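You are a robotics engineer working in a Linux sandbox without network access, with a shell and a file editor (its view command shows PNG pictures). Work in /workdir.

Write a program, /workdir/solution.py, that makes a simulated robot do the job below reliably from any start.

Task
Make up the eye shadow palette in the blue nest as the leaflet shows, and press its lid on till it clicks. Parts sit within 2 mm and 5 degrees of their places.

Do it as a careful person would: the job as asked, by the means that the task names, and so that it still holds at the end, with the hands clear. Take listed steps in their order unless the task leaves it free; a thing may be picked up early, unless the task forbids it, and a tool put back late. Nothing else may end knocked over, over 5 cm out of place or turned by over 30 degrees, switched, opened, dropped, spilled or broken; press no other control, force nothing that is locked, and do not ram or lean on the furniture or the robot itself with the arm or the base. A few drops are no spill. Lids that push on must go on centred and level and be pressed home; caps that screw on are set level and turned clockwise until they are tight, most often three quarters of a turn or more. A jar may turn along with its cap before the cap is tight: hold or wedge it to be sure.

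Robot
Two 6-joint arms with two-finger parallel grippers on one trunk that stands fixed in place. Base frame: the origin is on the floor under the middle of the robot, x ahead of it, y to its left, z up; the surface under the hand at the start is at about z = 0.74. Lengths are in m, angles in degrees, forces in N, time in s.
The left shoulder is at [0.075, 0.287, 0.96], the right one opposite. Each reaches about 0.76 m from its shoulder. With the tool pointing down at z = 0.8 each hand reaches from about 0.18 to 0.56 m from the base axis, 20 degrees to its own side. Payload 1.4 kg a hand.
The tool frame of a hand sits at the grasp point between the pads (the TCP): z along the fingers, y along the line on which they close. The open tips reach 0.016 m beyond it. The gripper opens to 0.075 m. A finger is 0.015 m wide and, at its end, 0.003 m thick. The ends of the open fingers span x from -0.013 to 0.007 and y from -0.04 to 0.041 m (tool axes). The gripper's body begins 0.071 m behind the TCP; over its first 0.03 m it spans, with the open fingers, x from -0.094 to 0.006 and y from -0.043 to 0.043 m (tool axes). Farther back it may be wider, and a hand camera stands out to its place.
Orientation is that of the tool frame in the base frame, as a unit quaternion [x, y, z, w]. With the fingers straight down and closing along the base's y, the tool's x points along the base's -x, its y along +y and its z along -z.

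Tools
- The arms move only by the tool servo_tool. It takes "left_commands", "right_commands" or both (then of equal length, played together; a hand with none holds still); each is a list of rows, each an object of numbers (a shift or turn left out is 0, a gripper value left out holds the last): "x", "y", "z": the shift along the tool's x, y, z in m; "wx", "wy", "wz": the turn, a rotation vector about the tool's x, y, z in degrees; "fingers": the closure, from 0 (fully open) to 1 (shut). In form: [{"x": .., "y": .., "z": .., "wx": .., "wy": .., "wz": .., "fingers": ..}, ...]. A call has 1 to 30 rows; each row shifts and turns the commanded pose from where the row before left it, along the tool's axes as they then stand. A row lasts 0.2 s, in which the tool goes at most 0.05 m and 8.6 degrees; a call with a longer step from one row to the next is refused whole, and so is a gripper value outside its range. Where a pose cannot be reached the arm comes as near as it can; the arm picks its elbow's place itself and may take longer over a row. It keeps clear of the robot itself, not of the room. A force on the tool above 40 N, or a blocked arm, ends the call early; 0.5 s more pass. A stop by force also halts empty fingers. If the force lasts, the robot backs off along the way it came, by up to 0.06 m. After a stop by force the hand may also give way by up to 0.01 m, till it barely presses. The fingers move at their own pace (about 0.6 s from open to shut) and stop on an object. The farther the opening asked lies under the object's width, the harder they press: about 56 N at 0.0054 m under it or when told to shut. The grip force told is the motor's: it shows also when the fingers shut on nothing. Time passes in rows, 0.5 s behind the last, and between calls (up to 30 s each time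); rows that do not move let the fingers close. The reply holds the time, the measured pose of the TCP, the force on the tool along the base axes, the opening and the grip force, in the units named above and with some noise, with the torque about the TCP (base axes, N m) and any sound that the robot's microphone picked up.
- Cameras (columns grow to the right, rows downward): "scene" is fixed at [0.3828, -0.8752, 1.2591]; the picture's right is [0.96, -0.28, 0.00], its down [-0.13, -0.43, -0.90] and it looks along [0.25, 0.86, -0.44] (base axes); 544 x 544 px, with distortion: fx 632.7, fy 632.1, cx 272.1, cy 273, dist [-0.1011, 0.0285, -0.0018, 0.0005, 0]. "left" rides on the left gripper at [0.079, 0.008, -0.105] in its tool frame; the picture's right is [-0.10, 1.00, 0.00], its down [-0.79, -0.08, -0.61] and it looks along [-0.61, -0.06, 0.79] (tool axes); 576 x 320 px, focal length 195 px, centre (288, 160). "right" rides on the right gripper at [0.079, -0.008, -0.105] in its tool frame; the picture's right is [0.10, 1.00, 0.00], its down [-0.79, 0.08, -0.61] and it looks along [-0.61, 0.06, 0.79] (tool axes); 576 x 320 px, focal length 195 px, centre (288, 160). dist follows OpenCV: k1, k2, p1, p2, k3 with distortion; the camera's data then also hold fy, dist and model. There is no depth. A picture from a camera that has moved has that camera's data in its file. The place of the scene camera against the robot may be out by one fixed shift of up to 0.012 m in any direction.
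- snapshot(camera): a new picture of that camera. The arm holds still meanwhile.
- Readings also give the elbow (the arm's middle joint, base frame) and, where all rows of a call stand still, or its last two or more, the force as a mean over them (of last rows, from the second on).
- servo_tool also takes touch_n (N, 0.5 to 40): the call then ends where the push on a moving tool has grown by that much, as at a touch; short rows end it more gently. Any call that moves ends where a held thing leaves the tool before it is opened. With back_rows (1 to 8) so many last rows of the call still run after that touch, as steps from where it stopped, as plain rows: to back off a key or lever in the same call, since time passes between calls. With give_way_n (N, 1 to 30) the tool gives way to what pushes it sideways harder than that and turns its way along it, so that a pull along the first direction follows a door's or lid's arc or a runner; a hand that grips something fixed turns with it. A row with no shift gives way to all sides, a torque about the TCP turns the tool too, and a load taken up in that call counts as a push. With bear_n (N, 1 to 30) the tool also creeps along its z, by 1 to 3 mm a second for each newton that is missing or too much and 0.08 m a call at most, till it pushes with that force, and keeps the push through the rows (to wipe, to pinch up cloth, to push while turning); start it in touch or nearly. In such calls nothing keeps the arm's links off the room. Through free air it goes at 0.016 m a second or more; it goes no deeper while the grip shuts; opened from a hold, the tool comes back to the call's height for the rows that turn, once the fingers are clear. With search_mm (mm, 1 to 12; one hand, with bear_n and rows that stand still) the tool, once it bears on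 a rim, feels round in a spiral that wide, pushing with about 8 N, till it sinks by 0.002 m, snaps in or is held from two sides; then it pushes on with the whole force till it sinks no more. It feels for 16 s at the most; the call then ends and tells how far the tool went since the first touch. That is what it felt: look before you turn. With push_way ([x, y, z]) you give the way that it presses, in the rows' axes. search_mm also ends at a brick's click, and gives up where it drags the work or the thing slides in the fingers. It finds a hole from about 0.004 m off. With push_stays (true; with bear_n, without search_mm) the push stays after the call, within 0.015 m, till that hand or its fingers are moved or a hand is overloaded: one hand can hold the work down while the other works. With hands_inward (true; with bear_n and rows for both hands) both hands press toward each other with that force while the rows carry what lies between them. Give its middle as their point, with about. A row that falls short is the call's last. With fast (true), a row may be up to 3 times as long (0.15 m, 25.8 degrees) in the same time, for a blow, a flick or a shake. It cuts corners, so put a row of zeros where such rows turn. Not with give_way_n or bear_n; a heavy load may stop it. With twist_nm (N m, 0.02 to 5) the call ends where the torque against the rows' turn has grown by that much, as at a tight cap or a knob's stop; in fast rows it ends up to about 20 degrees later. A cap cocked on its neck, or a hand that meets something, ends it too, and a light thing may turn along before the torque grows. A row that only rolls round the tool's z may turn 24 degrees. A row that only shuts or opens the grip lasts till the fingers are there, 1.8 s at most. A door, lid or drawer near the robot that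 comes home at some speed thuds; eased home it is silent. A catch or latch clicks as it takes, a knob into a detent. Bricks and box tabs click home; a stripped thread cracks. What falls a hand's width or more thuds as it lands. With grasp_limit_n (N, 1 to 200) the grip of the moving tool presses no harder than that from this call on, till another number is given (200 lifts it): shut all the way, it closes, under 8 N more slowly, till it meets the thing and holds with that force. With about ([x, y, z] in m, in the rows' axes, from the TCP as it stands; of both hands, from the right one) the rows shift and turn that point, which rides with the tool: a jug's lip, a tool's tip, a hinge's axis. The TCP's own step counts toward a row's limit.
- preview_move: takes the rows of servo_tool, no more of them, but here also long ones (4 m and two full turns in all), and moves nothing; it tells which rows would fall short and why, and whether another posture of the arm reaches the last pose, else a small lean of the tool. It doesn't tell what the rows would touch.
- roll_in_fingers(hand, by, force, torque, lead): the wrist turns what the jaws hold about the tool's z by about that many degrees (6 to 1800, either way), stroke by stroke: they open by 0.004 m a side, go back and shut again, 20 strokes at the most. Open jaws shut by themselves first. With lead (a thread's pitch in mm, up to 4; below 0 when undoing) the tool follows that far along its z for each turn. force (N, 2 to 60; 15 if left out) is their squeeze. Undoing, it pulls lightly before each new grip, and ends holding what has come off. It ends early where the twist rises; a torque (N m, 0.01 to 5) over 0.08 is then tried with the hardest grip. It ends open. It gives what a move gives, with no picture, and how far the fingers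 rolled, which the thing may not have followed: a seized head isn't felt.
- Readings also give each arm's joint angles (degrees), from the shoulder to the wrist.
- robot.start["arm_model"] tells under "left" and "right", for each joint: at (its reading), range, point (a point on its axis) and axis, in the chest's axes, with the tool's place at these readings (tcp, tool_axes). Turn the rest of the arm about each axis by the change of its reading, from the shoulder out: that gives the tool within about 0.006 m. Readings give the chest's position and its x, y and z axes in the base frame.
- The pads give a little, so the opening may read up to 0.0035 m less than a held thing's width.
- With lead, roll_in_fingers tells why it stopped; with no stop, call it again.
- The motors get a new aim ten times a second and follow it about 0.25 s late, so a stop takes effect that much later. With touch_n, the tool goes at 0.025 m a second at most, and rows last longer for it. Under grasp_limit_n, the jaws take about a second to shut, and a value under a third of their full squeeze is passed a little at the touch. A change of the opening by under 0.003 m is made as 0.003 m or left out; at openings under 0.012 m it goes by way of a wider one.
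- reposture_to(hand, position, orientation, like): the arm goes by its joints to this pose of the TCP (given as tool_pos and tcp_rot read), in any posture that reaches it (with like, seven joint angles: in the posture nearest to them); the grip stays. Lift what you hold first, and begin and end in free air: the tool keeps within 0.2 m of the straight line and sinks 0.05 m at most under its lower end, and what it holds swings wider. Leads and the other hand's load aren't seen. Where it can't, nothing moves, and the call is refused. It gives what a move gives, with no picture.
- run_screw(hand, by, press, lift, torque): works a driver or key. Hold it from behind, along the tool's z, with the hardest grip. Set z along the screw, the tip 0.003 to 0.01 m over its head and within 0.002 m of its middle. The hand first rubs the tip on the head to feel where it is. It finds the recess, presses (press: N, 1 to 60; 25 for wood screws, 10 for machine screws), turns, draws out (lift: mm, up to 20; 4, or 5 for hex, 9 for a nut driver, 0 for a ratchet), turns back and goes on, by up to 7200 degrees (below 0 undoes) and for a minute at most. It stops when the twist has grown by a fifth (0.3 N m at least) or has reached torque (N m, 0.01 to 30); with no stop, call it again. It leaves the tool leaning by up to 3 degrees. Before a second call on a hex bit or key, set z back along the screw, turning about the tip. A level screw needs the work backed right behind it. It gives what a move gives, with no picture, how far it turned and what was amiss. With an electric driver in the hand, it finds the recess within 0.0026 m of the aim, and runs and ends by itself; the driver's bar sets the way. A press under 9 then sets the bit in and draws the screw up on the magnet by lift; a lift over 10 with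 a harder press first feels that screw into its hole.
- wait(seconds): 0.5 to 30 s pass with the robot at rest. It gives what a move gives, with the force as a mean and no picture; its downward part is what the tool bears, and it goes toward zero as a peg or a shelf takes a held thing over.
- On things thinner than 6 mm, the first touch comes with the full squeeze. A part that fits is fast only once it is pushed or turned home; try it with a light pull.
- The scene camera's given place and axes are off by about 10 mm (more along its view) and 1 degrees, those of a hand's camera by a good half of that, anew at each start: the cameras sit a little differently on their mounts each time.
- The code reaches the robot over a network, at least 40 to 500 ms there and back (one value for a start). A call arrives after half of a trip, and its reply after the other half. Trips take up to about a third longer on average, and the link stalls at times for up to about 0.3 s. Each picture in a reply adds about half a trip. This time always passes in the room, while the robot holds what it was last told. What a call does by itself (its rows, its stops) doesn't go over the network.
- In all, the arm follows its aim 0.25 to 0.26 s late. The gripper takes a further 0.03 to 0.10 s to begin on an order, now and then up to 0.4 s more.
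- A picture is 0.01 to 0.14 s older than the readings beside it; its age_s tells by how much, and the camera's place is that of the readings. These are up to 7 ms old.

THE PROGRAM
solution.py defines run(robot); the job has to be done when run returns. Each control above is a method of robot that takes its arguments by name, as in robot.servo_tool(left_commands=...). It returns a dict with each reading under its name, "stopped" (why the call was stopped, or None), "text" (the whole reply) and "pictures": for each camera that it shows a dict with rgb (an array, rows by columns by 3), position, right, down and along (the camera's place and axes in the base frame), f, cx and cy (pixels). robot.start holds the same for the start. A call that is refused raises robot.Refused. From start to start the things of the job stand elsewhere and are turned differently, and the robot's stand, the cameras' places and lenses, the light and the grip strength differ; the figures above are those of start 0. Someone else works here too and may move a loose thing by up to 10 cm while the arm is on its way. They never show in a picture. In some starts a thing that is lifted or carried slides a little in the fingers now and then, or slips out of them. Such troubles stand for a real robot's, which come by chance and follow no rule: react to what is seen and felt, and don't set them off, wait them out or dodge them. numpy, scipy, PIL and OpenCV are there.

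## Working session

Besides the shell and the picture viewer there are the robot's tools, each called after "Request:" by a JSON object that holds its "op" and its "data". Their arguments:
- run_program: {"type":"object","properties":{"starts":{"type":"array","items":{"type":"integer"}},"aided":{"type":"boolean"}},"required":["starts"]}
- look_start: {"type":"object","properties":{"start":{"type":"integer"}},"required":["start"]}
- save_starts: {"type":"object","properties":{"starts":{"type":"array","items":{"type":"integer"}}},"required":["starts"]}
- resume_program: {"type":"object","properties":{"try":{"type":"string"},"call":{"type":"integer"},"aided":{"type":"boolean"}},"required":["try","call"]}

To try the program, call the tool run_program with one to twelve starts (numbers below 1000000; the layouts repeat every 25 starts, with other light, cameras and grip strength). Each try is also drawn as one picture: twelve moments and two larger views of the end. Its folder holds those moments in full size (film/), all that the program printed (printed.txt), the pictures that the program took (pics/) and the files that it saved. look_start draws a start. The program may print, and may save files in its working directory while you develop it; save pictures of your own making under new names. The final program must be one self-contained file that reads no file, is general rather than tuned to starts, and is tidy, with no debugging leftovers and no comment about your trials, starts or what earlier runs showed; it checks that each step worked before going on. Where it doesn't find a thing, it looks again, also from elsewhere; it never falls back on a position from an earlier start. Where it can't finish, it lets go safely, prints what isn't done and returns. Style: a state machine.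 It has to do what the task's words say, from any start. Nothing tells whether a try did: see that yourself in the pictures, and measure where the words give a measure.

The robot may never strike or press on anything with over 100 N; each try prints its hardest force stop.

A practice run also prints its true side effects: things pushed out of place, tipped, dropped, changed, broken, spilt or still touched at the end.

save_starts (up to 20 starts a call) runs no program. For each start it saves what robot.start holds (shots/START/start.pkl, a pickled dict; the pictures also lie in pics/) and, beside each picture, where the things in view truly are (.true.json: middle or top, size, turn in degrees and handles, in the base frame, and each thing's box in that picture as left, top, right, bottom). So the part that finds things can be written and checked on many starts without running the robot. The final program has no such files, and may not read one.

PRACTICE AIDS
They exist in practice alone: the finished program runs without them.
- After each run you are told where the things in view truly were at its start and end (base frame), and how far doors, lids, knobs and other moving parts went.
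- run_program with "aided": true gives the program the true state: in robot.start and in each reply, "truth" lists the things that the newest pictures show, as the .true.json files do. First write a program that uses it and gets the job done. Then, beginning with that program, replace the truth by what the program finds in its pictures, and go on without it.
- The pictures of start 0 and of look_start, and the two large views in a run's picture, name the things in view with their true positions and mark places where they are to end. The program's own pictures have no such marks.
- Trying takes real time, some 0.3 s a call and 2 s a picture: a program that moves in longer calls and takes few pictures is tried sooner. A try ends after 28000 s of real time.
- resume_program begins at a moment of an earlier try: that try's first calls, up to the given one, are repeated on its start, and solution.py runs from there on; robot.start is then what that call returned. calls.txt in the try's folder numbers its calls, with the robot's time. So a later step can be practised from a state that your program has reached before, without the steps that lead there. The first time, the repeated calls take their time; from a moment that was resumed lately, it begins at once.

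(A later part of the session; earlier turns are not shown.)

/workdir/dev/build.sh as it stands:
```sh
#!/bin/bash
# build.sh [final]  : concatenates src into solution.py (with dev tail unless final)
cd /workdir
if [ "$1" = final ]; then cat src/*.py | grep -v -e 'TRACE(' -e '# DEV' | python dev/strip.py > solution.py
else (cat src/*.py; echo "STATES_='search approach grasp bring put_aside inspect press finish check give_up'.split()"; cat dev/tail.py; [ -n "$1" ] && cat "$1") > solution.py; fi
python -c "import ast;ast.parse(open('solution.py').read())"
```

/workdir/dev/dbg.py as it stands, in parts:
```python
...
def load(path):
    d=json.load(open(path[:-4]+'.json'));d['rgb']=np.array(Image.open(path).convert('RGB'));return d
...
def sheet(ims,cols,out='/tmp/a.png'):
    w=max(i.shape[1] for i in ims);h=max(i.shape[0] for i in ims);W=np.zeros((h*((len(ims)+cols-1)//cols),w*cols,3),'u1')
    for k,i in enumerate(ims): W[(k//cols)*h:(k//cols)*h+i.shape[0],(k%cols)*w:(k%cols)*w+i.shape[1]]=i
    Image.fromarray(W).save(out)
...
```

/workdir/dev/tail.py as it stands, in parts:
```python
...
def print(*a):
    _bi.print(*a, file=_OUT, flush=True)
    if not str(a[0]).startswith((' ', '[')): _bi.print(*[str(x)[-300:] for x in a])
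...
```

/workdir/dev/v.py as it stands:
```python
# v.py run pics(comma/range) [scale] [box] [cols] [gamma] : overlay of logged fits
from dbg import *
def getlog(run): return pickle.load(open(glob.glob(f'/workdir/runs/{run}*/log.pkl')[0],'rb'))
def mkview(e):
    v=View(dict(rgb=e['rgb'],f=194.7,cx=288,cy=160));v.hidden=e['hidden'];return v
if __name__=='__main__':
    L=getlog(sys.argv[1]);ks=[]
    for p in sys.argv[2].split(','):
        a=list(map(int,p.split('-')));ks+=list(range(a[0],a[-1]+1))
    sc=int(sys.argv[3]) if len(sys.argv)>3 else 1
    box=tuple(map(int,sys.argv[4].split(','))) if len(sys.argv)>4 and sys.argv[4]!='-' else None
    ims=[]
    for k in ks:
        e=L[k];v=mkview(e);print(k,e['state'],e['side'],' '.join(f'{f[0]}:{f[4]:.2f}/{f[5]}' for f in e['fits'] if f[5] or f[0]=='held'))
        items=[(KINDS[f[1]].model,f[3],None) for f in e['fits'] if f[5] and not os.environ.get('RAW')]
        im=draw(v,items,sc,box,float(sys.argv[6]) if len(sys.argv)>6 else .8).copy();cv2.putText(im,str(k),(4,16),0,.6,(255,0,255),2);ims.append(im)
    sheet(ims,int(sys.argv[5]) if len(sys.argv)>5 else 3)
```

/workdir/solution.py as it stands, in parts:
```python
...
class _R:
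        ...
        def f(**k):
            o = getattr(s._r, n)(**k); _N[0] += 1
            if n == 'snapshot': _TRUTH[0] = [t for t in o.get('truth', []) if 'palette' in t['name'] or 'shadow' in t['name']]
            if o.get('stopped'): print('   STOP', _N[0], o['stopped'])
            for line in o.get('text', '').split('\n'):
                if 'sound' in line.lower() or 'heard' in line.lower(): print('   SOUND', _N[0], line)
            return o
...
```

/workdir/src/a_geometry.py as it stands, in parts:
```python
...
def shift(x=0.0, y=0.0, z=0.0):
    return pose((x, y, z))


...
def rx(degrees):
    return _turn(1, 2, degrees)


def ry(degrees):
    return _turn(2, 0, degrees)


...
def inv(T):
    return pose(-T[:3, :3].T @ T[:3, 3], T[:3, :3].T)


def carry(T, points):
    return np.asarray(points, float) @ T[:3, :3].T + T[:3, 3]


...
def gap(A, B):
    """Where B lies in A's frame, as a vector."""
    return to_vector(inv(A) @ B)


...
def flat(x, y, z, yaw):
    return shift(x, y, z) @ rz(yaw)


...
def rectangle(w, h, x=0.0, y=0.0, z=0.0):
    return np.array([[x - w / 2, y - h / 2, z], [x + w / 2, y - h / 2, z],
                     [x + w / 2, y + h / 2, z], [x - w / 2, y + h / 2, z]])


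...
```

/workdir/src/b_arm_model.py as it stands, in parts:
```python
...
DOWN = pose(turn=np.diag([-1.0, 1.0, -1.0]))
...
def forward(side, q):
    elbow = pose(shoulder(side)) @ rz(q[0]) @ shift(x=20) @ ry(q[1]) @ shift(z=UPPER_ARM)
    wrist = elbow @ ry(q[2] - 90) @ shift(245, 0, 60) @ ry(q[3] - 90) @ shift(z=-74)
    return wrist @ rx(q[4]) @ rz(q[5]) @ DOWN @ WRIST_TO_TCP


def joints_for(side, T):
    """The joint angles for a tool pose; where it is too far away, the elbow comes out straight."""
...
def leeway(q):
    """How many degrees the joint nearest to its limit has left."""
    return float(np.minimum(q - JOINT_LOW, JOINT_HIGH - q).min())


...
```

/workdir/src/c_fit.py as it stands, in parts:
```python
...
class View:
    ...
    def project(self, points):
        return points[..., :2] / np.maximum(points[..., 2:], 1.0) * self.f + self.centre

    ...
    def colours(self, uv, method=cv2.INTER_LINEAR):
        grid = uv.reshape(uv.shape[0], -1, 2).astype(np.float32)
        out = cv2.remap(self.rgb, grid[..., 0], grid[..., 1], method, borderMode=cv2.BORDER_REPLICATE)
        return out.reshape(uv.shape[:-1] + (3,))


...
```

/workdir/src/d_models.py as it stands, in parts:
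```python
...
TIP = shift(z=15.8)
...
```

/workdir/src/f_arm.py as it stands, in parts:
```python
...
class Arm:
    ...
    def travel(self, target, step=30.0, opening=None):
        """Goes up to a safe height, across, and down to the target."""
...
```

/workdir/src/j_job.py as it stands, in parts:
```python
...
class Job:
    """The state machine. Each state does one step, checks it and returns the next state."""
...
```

```bash
cd /workdir && cat dev/reach1.py | head -30; head -c 900 shots/8/pics/000_scene.true.json
```

```text
from dbg import *
def things(s):
    T=json.load(open(f'/workdir/shots/{s}/pics/000_scene.true.json'))['things'];out={}
    for f in ('left','right'):
        T+=json.load(open(f'/workdir/shots/{s}/pics/000_{f}.true.json'))['things']
    pans={}
    for t in T:
        if 'yaw' not in t: continue
        P=flat(t['centre'][0]*1e3,t['centre'][1]*1e3,t['foot_top_z'][1]*1e3,t['yaw'])
        if 'pan' in t['name']: pans[tuple(t['centre'])]=P
        else: out[t['name'].split()[-1] if 'tray' not in t['name'] else t['name'].split()[0]]=P
    return out,list(pans.values())
def ok(side,T,elbow=28):
    for up in(0,25):
        q=joints_for(side,shift(z=up)@T)
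        if q is None or (q<JOINT_LOW+5).any() or (q>JOINT_HIGH-5).any() or q[2]<elbow: return False
    return True
def grip(yaw,lean,side=0,off=0): return shift(off,0,-4)@rz(yaw)@DOWN@rx(side)@ry(-lean)@shift(-3,0,-15.5)
if __name__=='__main__':
  for s in range(25):
    o,pans=things(s);N=o.get('nest');line=f'{s} nest {N[0,3]:.0f} {N[1,3]:.0f} {yaw_of(N):.0f}:'
    for name in('case','insert','lid'):
        if name not in o: line+=' ?';continue
        P=o[name];best=None;pick=None;pl=None
        for sl in(0,4,8,12,16,20):
          for y,l,off,sg in itertools.product((0,180),(0,10,-10,20,30),(0,25,-25),(1,-1)):
            g=grip(y,l,sl*sg,off)
            if ok('left',P@g):
                if pick is None: pick=sl
                for flip in((0,180) if name!='insert' else (0,)):
{"time_s": 0.0, "things": [{"name": "palette nest", "centre": [0.448, 0.094, 0.748], "size": [0.22, 0.11, 0.016], "yaw": 156.0, "tilt": 0, "foot_top_z": [0.74, 0.756], "box": [148, 278, 257, 308]}, {"name": "palette case", "centre": [0.466, 0.357, 0.757], "size": [0.17, 0.056, 0.01], "yaw": -83.0, "tilt": 0, "foot_top_z": [0.752, 0.762], "box": [183, 244, 217, 267]}, {"name": "palette insert", "centre": [0.553, 0.367, 0.757], "size": [0.163, 0.049, 0.01], "yaw": -83.0, "tilt": 0, "foot_top_z": [0.752, 0.762], "box": [215, 242, 247, 263]}, {"name": "eye shadow pan", "centre": [0.611, -0.235, 0.756], "size": [0.021, 0.026, 0.007], "yaw": -86.0, "tilt": 0, "foot_top_z": [0.753, 0.76], "box": [312, 344, 330, 354]}, {"name": "eye shadow pan", "centre": [0.616, -0.303, 0.756], "size": [0.021, 0.026, 0.007], "yaw": -86.0, "tilt": 0, "foot_top_z": [0.753, 0.76], "box": [328, 363, 348, 374]}, {"n
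```

```bash
cd /workdir/dev && cat > lay.py <<'E'
from reach1 import *
ims=[]
S=0.36
def px(p): return (int((560-p[1])*S),int((760-p[0])*S))
for s in range(25):
    im=np.full((int(660*S),int(1120*S),3),255,'u1')
    T=[]
    for f in('scene','left','right'): T+=json.load(open(f'/workdir/shots/{s}/pics/000_{f}.true.json'))['things']
    for x in(200,300,400,500,600): cv2.line(im,px((x,560)),px((x,-560)),(225,225,225))
    for y in(-400,-200,0,200,400): cv2.line(im,px((760,y)),px((100,y)),(225,225,225))
    for t in T:
        if 'yaw' not in t: continue
        P=flat(t['centre'][0]*1e3,t['centre'][1]*1e3,0,t['yaw'])
        c=carry(P,rectangle(t['size'][0]*1e3,t['size'][1]*1e3))
        col=(0,0,255) if 'nest' in t['name'] else (120,120,120) if 'tray' in t['name'] else (200,0,0)
        cv2.polylines(im,[np.array([px(p) for p in c])],True,col)
    cv2.putText(im,str(s),(4,16),0,.6,(0,0,0),2);cv2.rectangle(im,(0,0),im.shape[1::-1],(0,0,0))
    ims.append(im)
sheet(ims,5)
E
python lay.py
```

```text
(no output)
```

View /tmp/a.png

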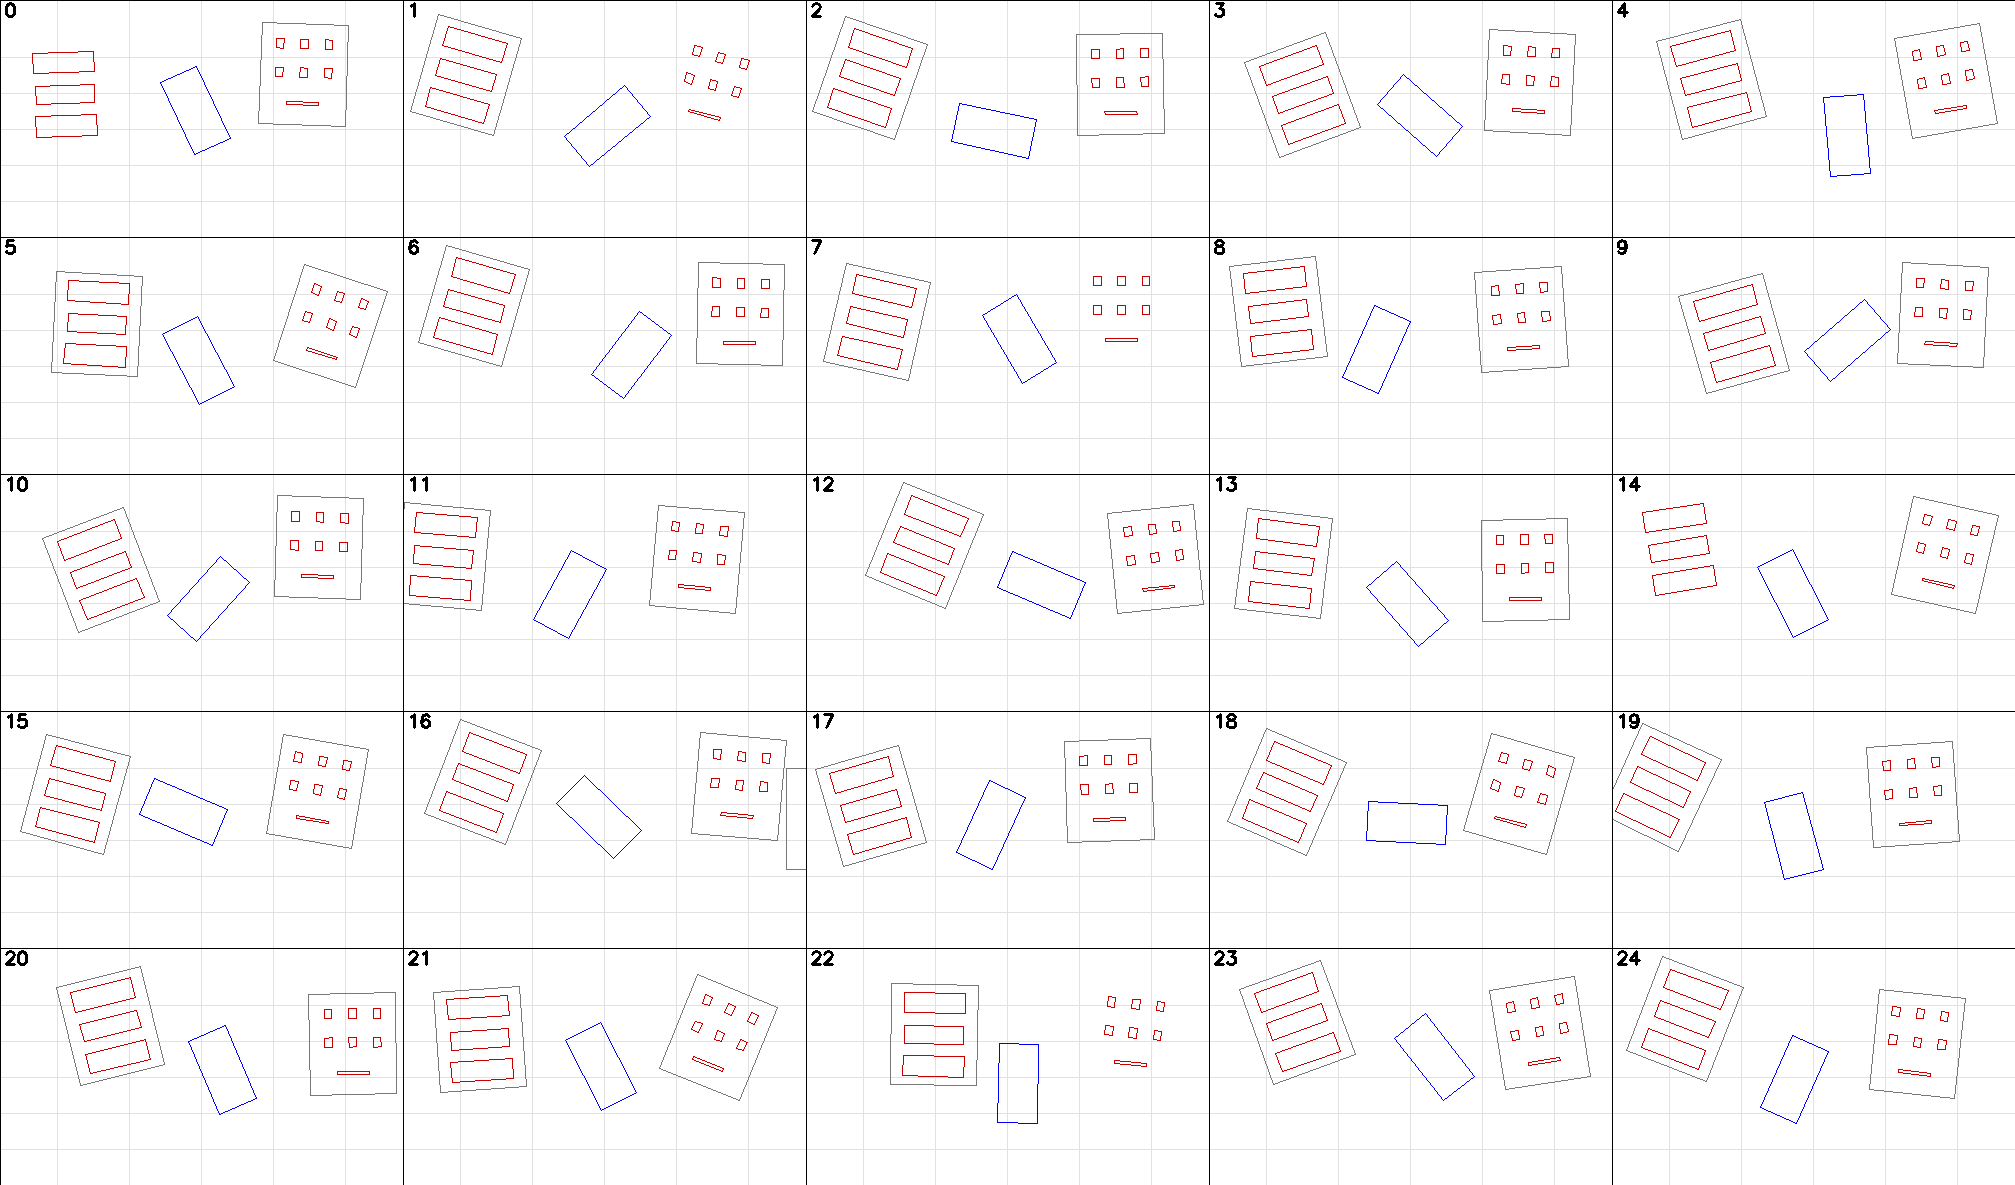

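```bash
cd /workdir && cat > dev/pv.py <<'E'

def run(robot):
    job = Job(robot); arm = job.arms['right']
    arm.travel(flat(350,-250,860,0)@DOWN)
    rng=np.random.default_rng(1); out=[]
    T0=forward('right',arm.q)
    while len(out)<700:
        x,y=rng.uniform(220,340),rng.uniform(-400,60)
        h=rng.uniform(-130,150); lean=rng.choice([0,0,-8,8,16,22,28,34]); cant=rng.choice([0,0,0,-10,10])
        T=flat(x,y,745+rng.choice([0,0,20,50]),h)@DOWN@rx(cant)@ry(-lean)@inv(TIP)
        q=joints_for('right',T)
        if leeway(q)<4: continue
        P=[T0]+[forward('right',c) for c in np.linspace(arm.q,joints_for('right',shift(z=80)@T),4)[1:]]+[T]
        rows=[dict(zip(("x","y","z","wx","wy","wz"),(gap(A,B)*(.001,.001,.001,1,1,1)).tolist())) for A,B in zip(P,P[1:])]
        try: r=robot.preview_move(right_commands=rows); t=r['text']
        except robot.Refused as e: t='REF '+str(e)
        out.append((T,q,t))
    _pk.dump(out,open('pv.pkl','wb'))
E
dev/build.sh dev/pv.py
```

```text
(no output)
```

Request:
{"op": "run_program", "data": {"starts": [1], "aided": true}}

```text
start 1: the program ran to its end; ended at 246 s after 701 calls; force stops 0; side effects: none; picture: runs/027_start1/film.png
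truly, at the start (base frame, m): palette nest middle [0.409, -0.007, 0.748], turned -50.0 degrees; palette case middle [0.467, 0.409, 0.757], turned -106.0 degrees; palette insert middle [0.552, 0.385, 0.757], turned -106.0 degrees; eye shadow pan middle [0.619, -0.257, 0.756], turned -106.0 degrees; eye shadow pan middle [0.6, -0.322, 0.756], turned -106.0 degrees; eye shadow pan middle [0.581, -0.388, 0.756], turned -106.0 degrees; eye shadow pan middle [0.542, -0.235, 0.756], turned -106.0 degrees; eye shadow pan middle [0.523, -0.301, 0.756], turned -106.0 degrees; eye shadow pan middle [0.505, -0.366, 0.756], turned -106.0 degrees; shadow applicator middle [0.441, -0.277, 0.756], turned -106.0 degrees; palette lid middle [0.636, 0.36, 0.757], turned -106.0 degrees; gift box middle [0.19, 0.74, 0.885], turned 0.0 degrees; yellow t-shirt middle [0.31, -0.686, 0.775], its own corners (two of the hem, then the upper outer ends) [[0.305, -0.767, 0.742], [0.287, -0.691, 0.741], [0.408, -0.67, 0.741], [0.237, -0.747, 0.743]], the middle of its top edge [0.362, -0.594, 0.742], 17% lying open; gift box lid middle [0.19, 0.817, 0.977], turned to 110.0 degrees (shut 0.0, open 115.0); small parcel middle [0.4, 0.8, 0.9], turned 0.0 degrees; first palette tray middle [0.552, 0.385, 0.75], turned -106.0 degrees
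truly, at the end (base frame, m): palette nest middle [0.409, -0.007, 0.748], turned -50.0 degrees; palette case middle [0.467, 0.409, 0.757], turned -106.0 degrees; palette insert middle [0.552, 0.385, 0.757], turned -106.0 degrees; eye shadow pan middle [0.619, -0.257, 0.756], turned -106.0 degrees; eye shadow pan middle [0.6, -0.322, 0.756], turned -106.0 degrees; eye shadow pan middle [0.581, -0.388, 0.756], turned -106.0 degrees; eye shadow pan middle [0.542, -0.235, 0.756], turned -106.0 degrees; eye shadow pan middle [0.523, -0.301, 0.756], turned -106.0 degrees; eye shadow pan middle [0.505, -0.366, 0.756], turned -106.0 degrees; shadow applicator middle [0.441, -0.277, 0.756], turned -106.0 degrees; palette lid middle [0.636, 0.36, 0.757], turned -106.0 degrees; second palette tray middle [0.518, -0.299, 0.746], turned -106.0 degrees; gift box middle [0.19, 0.74, 0.885], turned 0.0 degrees; gift box lid middle [0.19, 0.817, 0.977], turned to 110.0 degrees (shut 0.0, open 115.0); small parcel middle [0.4, 0.8, 0.9], turned 0.0 degrees; first palette tray middle [0.552, 0.385, 0.75], turned -106.0 degrees
truly, parts that move: gift box lid turns from 0 (shut) to 115 (open) degrees: 110 at the start, 110 to 110 on the way, 110 at the end
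```

```bash
cd /workdir/dev && cat > pv2.py <<'E'
from dbg import *
D=pickle.load(open('/workdir/runs/027_start1/pv.pkl','rb'))
c=collections.Counter(re.sub(r'[-\d.]+','#',t)[:260] for T,q,t in D)
for k,v in c.most_common(12): print(v,k)
E
python pv2.py
```

```text
547 every row is in reach
137 right hand would fall short: row # (row #: the arm would meet the robot's body; short by # m and # degrees; no clear posture reaches the last pose from here; it does with the tool turned by [#, #, #] degrees about the base axes)
8 right hand would fall short: row # (row #: the arm would meet the robot's body; short by # m and # degrees; no clear posture reaches the last pose from here)
5 right hand would fall short: row # (row #: the arm would meet the robot's body; short by # m and # degrees; another posture of the arm reaches the last pose)
1 right hand would fall short: row #, # (row #: the arm would meet the robot's body; short by # m and # degrees; no clear posture reaches the last pose from here)
1 right hand would fall short: row #, # (row #: the arm would meet the robot's body; short by # m and # degrees; no clear posture reaches the last pose from here; it does with the tool turned by [#, #, #] degrees about the base axes)
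1 right hand would fall short: row #, # (row #: the arm would meet the robot's body; short by # m and # degrees; another posture of the arm reaches the last pose)
```

```bash
cd /workdir/dev && cat > pv2.py <<'E'
from dbg import *
D=pickle.load(open('/workdir/runs/027_start1/pv.pkl','rb'))
bad=np.array(['short' in t for T,q,t in D])
print([t for T,q,t in D if 'short' in t][:2])
ims=[]
for nm,p in (('cam',(79,-8,-105)),('tcp',(0,0,0)),('body',(-94,0,-90)),('wrist',(-44,0,-166))):
    im=np.full((500,620,3),255,'u1')
    for x in range(100,500,50): cv2.line(im,(0,500-x),(620,500-x),(220,220,220));cv2.putText(im,str(x),(0,500-x),0,.4,(0,0,0))
    for y in range(-500,101,100): cv2.line(im,(100-y,0),(100-y,500),(220,220,220));cv2.putText(im,str(y),(100-y,490),0,.4,(0,0,0))
    for (T,q,t),b in zip(D,bad):
        P=carry(T,p);cv2.circle(im,(int(100-P[1]),int(500-P[0])),2,(255,0,0) if b else (0,160,0),-1)
    cv2.putText(im,nm,(40,20),0,.6,(0,0,0));ims.append(im)
sheet(ims,2)
E
python pv2.py
```

```text
["right hand would fall short: row 4 (row 4: the arm would meet the robot's body; short by 0.055 m and 0.0 degrees; no clear posture reaches the last pose from here; it does with the tool turned by [-11.0, 28.0, 0.0] degrees about the base axes)", "right hand would fall short: row 4 (row 4: the arm would meet the robot's body; short by 0.066 m and 0.0 degrees; no clear posture reaches the last pose from here; it does with the tool turned by [2.0, 15.0, -3.0] degrees about the base axes)"]
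```

View /tmp/a.png

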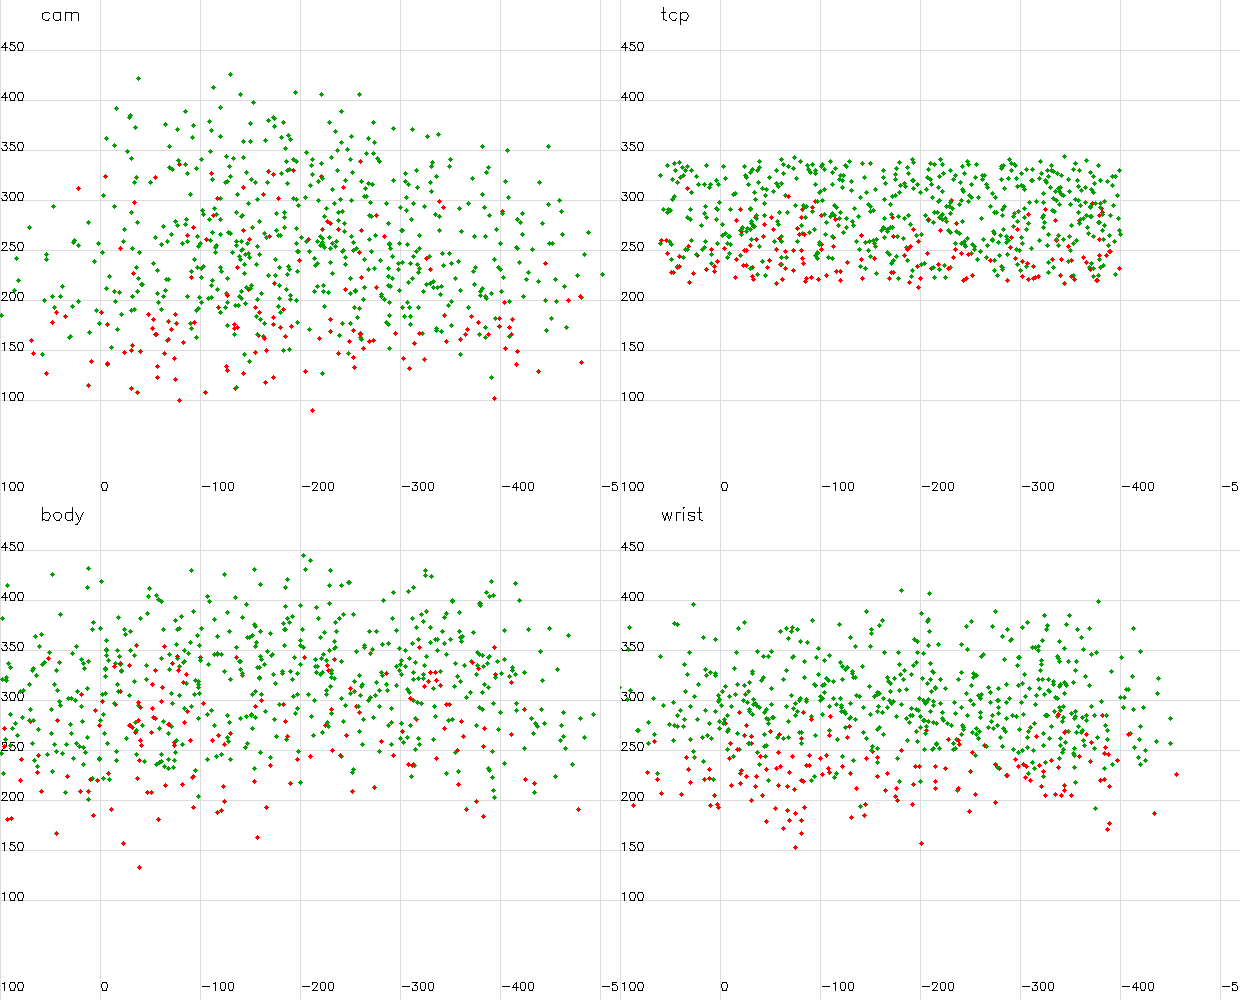

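```bash
cd /workdir/dev && cat > pv3.py <<'E'
from dbg import *
from scipy.optimize import differential_evolution as de
D=pickle.load(open('/workdir/runs/027_start1/pv.pkl','rb'))
bad=np.array(['short' in t for T,q,t in D]);Ts=np.array([d[0] for d in D])
def X(p): return Ts[:,0,:3]@p+Ts[:,0,3]
def Z(p): return Ts[:,2,:3]@p+Ts[:,2,3]
def m(v,n): return np.min([X(v[4*k:4*k+3])-v[4*k+3] for k in range(n)],0)
for n in(1,2,3):
    r=de(lambda v:np.log1p(np.exp(np.where(bad,1,-1)*m(v,n)/5)).sum(),[(-120,150),(-60,60),(-300,20),(100,330)]*n,seed=0,maxiter=300,popsize=20)
    M=m(r.x,n);print(n,r.x.round(),r.fun,((M<0)!=bad).sum(),np.sort(M[bad])[-5:],np.sort(M[~bad])[:5])
E
python pv3.py
```

```text
1 [ -23.    0. -137.  243.] 250.45800652226052 80 [29.36 29.67 32.52 32.55 34.56] [-55.18 -47.9  -37.93 -36.44 -29.01]
2 [ -46.    5.  -62.  233.   40.   -5. -167.  189.] 153.979503343182 44 [14.4  15.95 16.19 18.33 21.31] [-71.13 -48.86 -45.65 -40.23 -37.54]
3 [ 120.   17. -195.  109.   31.  -45. -128.  172.  -46.    6.  -67.  234.] 146.23527637637477 42 [13.08 13.42 14.14 15.17 21.97] [-70.46 -55.99 -52.37 -47.27 -31.19]
```

```bash
cd /workdir/dev && cat t10.py; grep -h -A12 '"name": "first palette tray"\|"name": "second palette tray"' /dev/null; python - <<'E'
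import json
for t in json.load(open('/workdir/shots/8/pics/000_scene.true.json'))['things']:
    if 'tray' in t['name'] or 'appl' in t['name']: print(t)
E
python v.py 026_start9 0-22 | head -30
```

```text
from v import *
ims=[]
for run,ks in (('025_start1',(6,7,9,10,12,14,18)),('021_start3',(11,14,22,23,24,27)),('014_start7',(5,7,9,10,11))):
    L=getlog(run)
    for k in ks:
        if k>=len(L): continue
        e=L[k];F=[f for f in e['fits'] if f[1]=='case' and f[5]]
        if not F: continue
        T=F[-1][3];v=mkview(e);eye=inv(T)[:3,3];s=np.sign(eye[0])
        x,y=np.meshgrid(np.arange(74,98,.125),np.arange(-14,14,.125),indexing='ij')
        im=v.colours(v.project(carry(T,np.stack([s*x,y,0*x],-1))),cv2.INTER_CUBIC)
        im=(np.clip(im/255,0,1)**.5*255).astype('u1').copy()
        for xx in (82.1,84.9): cv2.line(im,(0,int((xx-74)*8)),(25,int((xx-74)*8)),(255,0,0),1)
        cv2.putText(im,f'{run[-1]}:{k} {abs(eye[0]):.0f}',(40,16),0,.5,(255,0,255),1);ims.append(im)
sheet(ims,9)
{'name': 'shadow applicator', 'centre': [0.451, -0.313, 0.756], 'size': [0.089, 0.008, 0.007], 'yaw': -86.0, 'tilt': 0, 'foot_top_z': [0.753, 0.76], 'box': [229, 369, 247, 402]}
{'name': 'second palette tray', 'centre': [0.531, -0.308, 0.746], 'size': [0.24, 0.28, 0.013], 'yaw': -86.0, 'tilt': 0, 'foot_top_z': [0.74, 0.753], 'box': [186, 334, 407, 449]}
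{'name': 'first palette tray', 'centre': [0.553, 0.367, 0.75], 'size': [0.24, 0.28, 0.02], 'yaw': -83.0, 'tilt': 0, 'foot_top_z': [0.74, 0.76], 'box': [174, 239, 292, 276]}
0 search nest right 
1 search nest right nest:0.92/268 insert:0.95/119
2 search case left 
3 search case left insert:0.94/205 lid:0.80/154
4 search case left insert:1.00/172 lid:1.00/258 case:0.98/177
5 approach case left case:0.90/285 insert:1.00/274 lid:0.90/221
6 approach case left case:0.91/289 insert:1.00/296 lid:0.89/214
7 approach case left case:0.92/303 insert:1.00/295 lid:0.86/183
8 grasp case left held:0.92/266
9 bring case left held:0.85/248 nest:0.99/280
10 bring case left held:0.76/224 nest:0.98/281
11 bring case left held:0.81/236 nest:0.98/283
12 bring case left held:0.83/242 nest:0.98/294
13 bring case left nest:0.98/339 case:0.86/275
14 approach insert left insert:0.99/352 lid:0.86/204
15 approach insert left insert:0.97/357 lid:0.95/245
16 approach insert left insert:0.95/374 lid:0.94/252
17 grasp insert left held:0.93/331
18 put_aside insert left held:0.97/355 nest:0.39/16 case:0.07/1
19 approach insert right nest:0.49/35 case:0.79/22 insert:0.92/263
20 approach insert right nest:0.39/22 case:0.75/9 insert:0.99/357
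21 approach insert right nest:0.45/8 insert:0.92/304
22 grasp insert right held:0.30/84 held:1.00/316
```

```bash
cd /workdir/dev && sed -i "s/('014_start7',(5,7,9,10,11))/('026_start9',(5,7,9,12,13,27)),('026_start6',(5,7,9,12)),('026_start8',(5,7,9,12))/" t10.py && python t10.py
```

```text
(no output)
```

View /tmp/a.png

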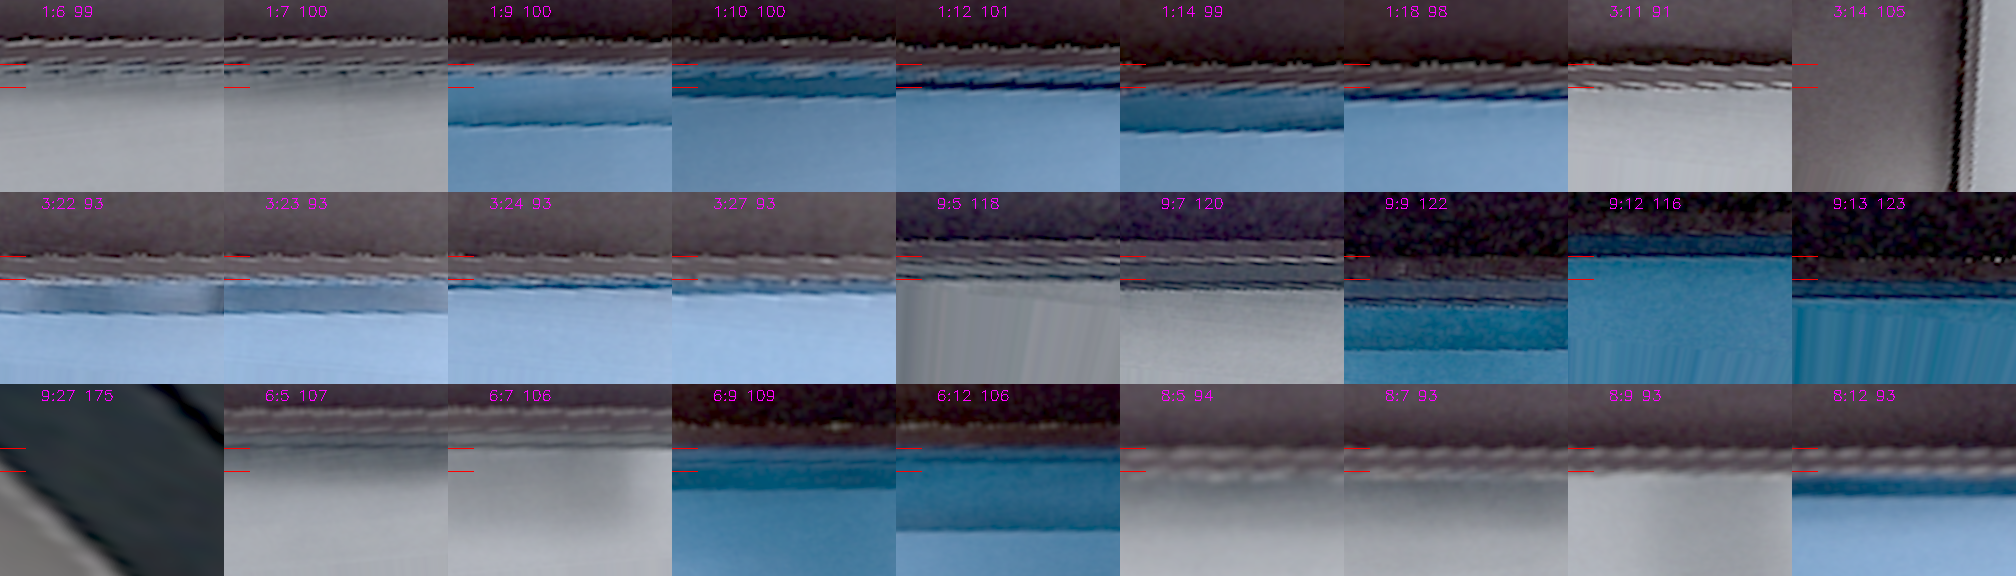

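```bash
cd /workdir/dev && cat > t11.py <<'E'
from v import *
ims=[]
for run,ks in (('025_start1',(7,10,14)),('021_start3',(11,24)),('026_start9',(7,9,13)),('026_start6',(7,9,12)),('026_start8',(7,12)),('026_start7',(7,9,12)),('026_start2',(7,9)),('026_start5',(7,9))):
    L=getlog(run)
    for k in ks:
        e=L[k];F=[f for f in e['fits'] if f[1]=='case' and f[5]]
        if not F: continue
        T=F[-1][3];v=mkview(e);eye=inv(T)[:3,3];s=np.sign(eye[0])
        x,y=np.meshgrid(np.arange(72,96,.0625),np.arange(-14,14,.5),indexing='ij')
        c=v.colours(v.project(carry(T,np.stack([s*x,y,0*x],-1))),cv2.INTER_CUBIC).mean(1)
        im=np.full((220,384,3),255,'u1');cv2.line(im,(0,170),(384,170),(200,200,200))
        for xx in (82.1,84.9): cv2.line(im,(int((xx-72)*16),0),(int((xx-72)*16),220),(200,200,200),1)
        for val,col in((c.mean(1),(0,0,0)),(4*(c[:,0]-c[:,1]),(255,0,0)),(4*(c[:,0]-c[:,2]),(0,0,255))):
            cv2.polylines(im,[np.c_[np.arange(len(val)),170-val].astype(np.int32)],False,col)
        cv2.putText(im,f'{run[-1]}:{k}',(4,16),0,.5,(255,0,255),1);cv2.rectangle(im,(0,0),(384,220),(0,0,0));ims.append(im)
sheet(ims,5)
E
python t11.py
```

```text
(no output)
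```

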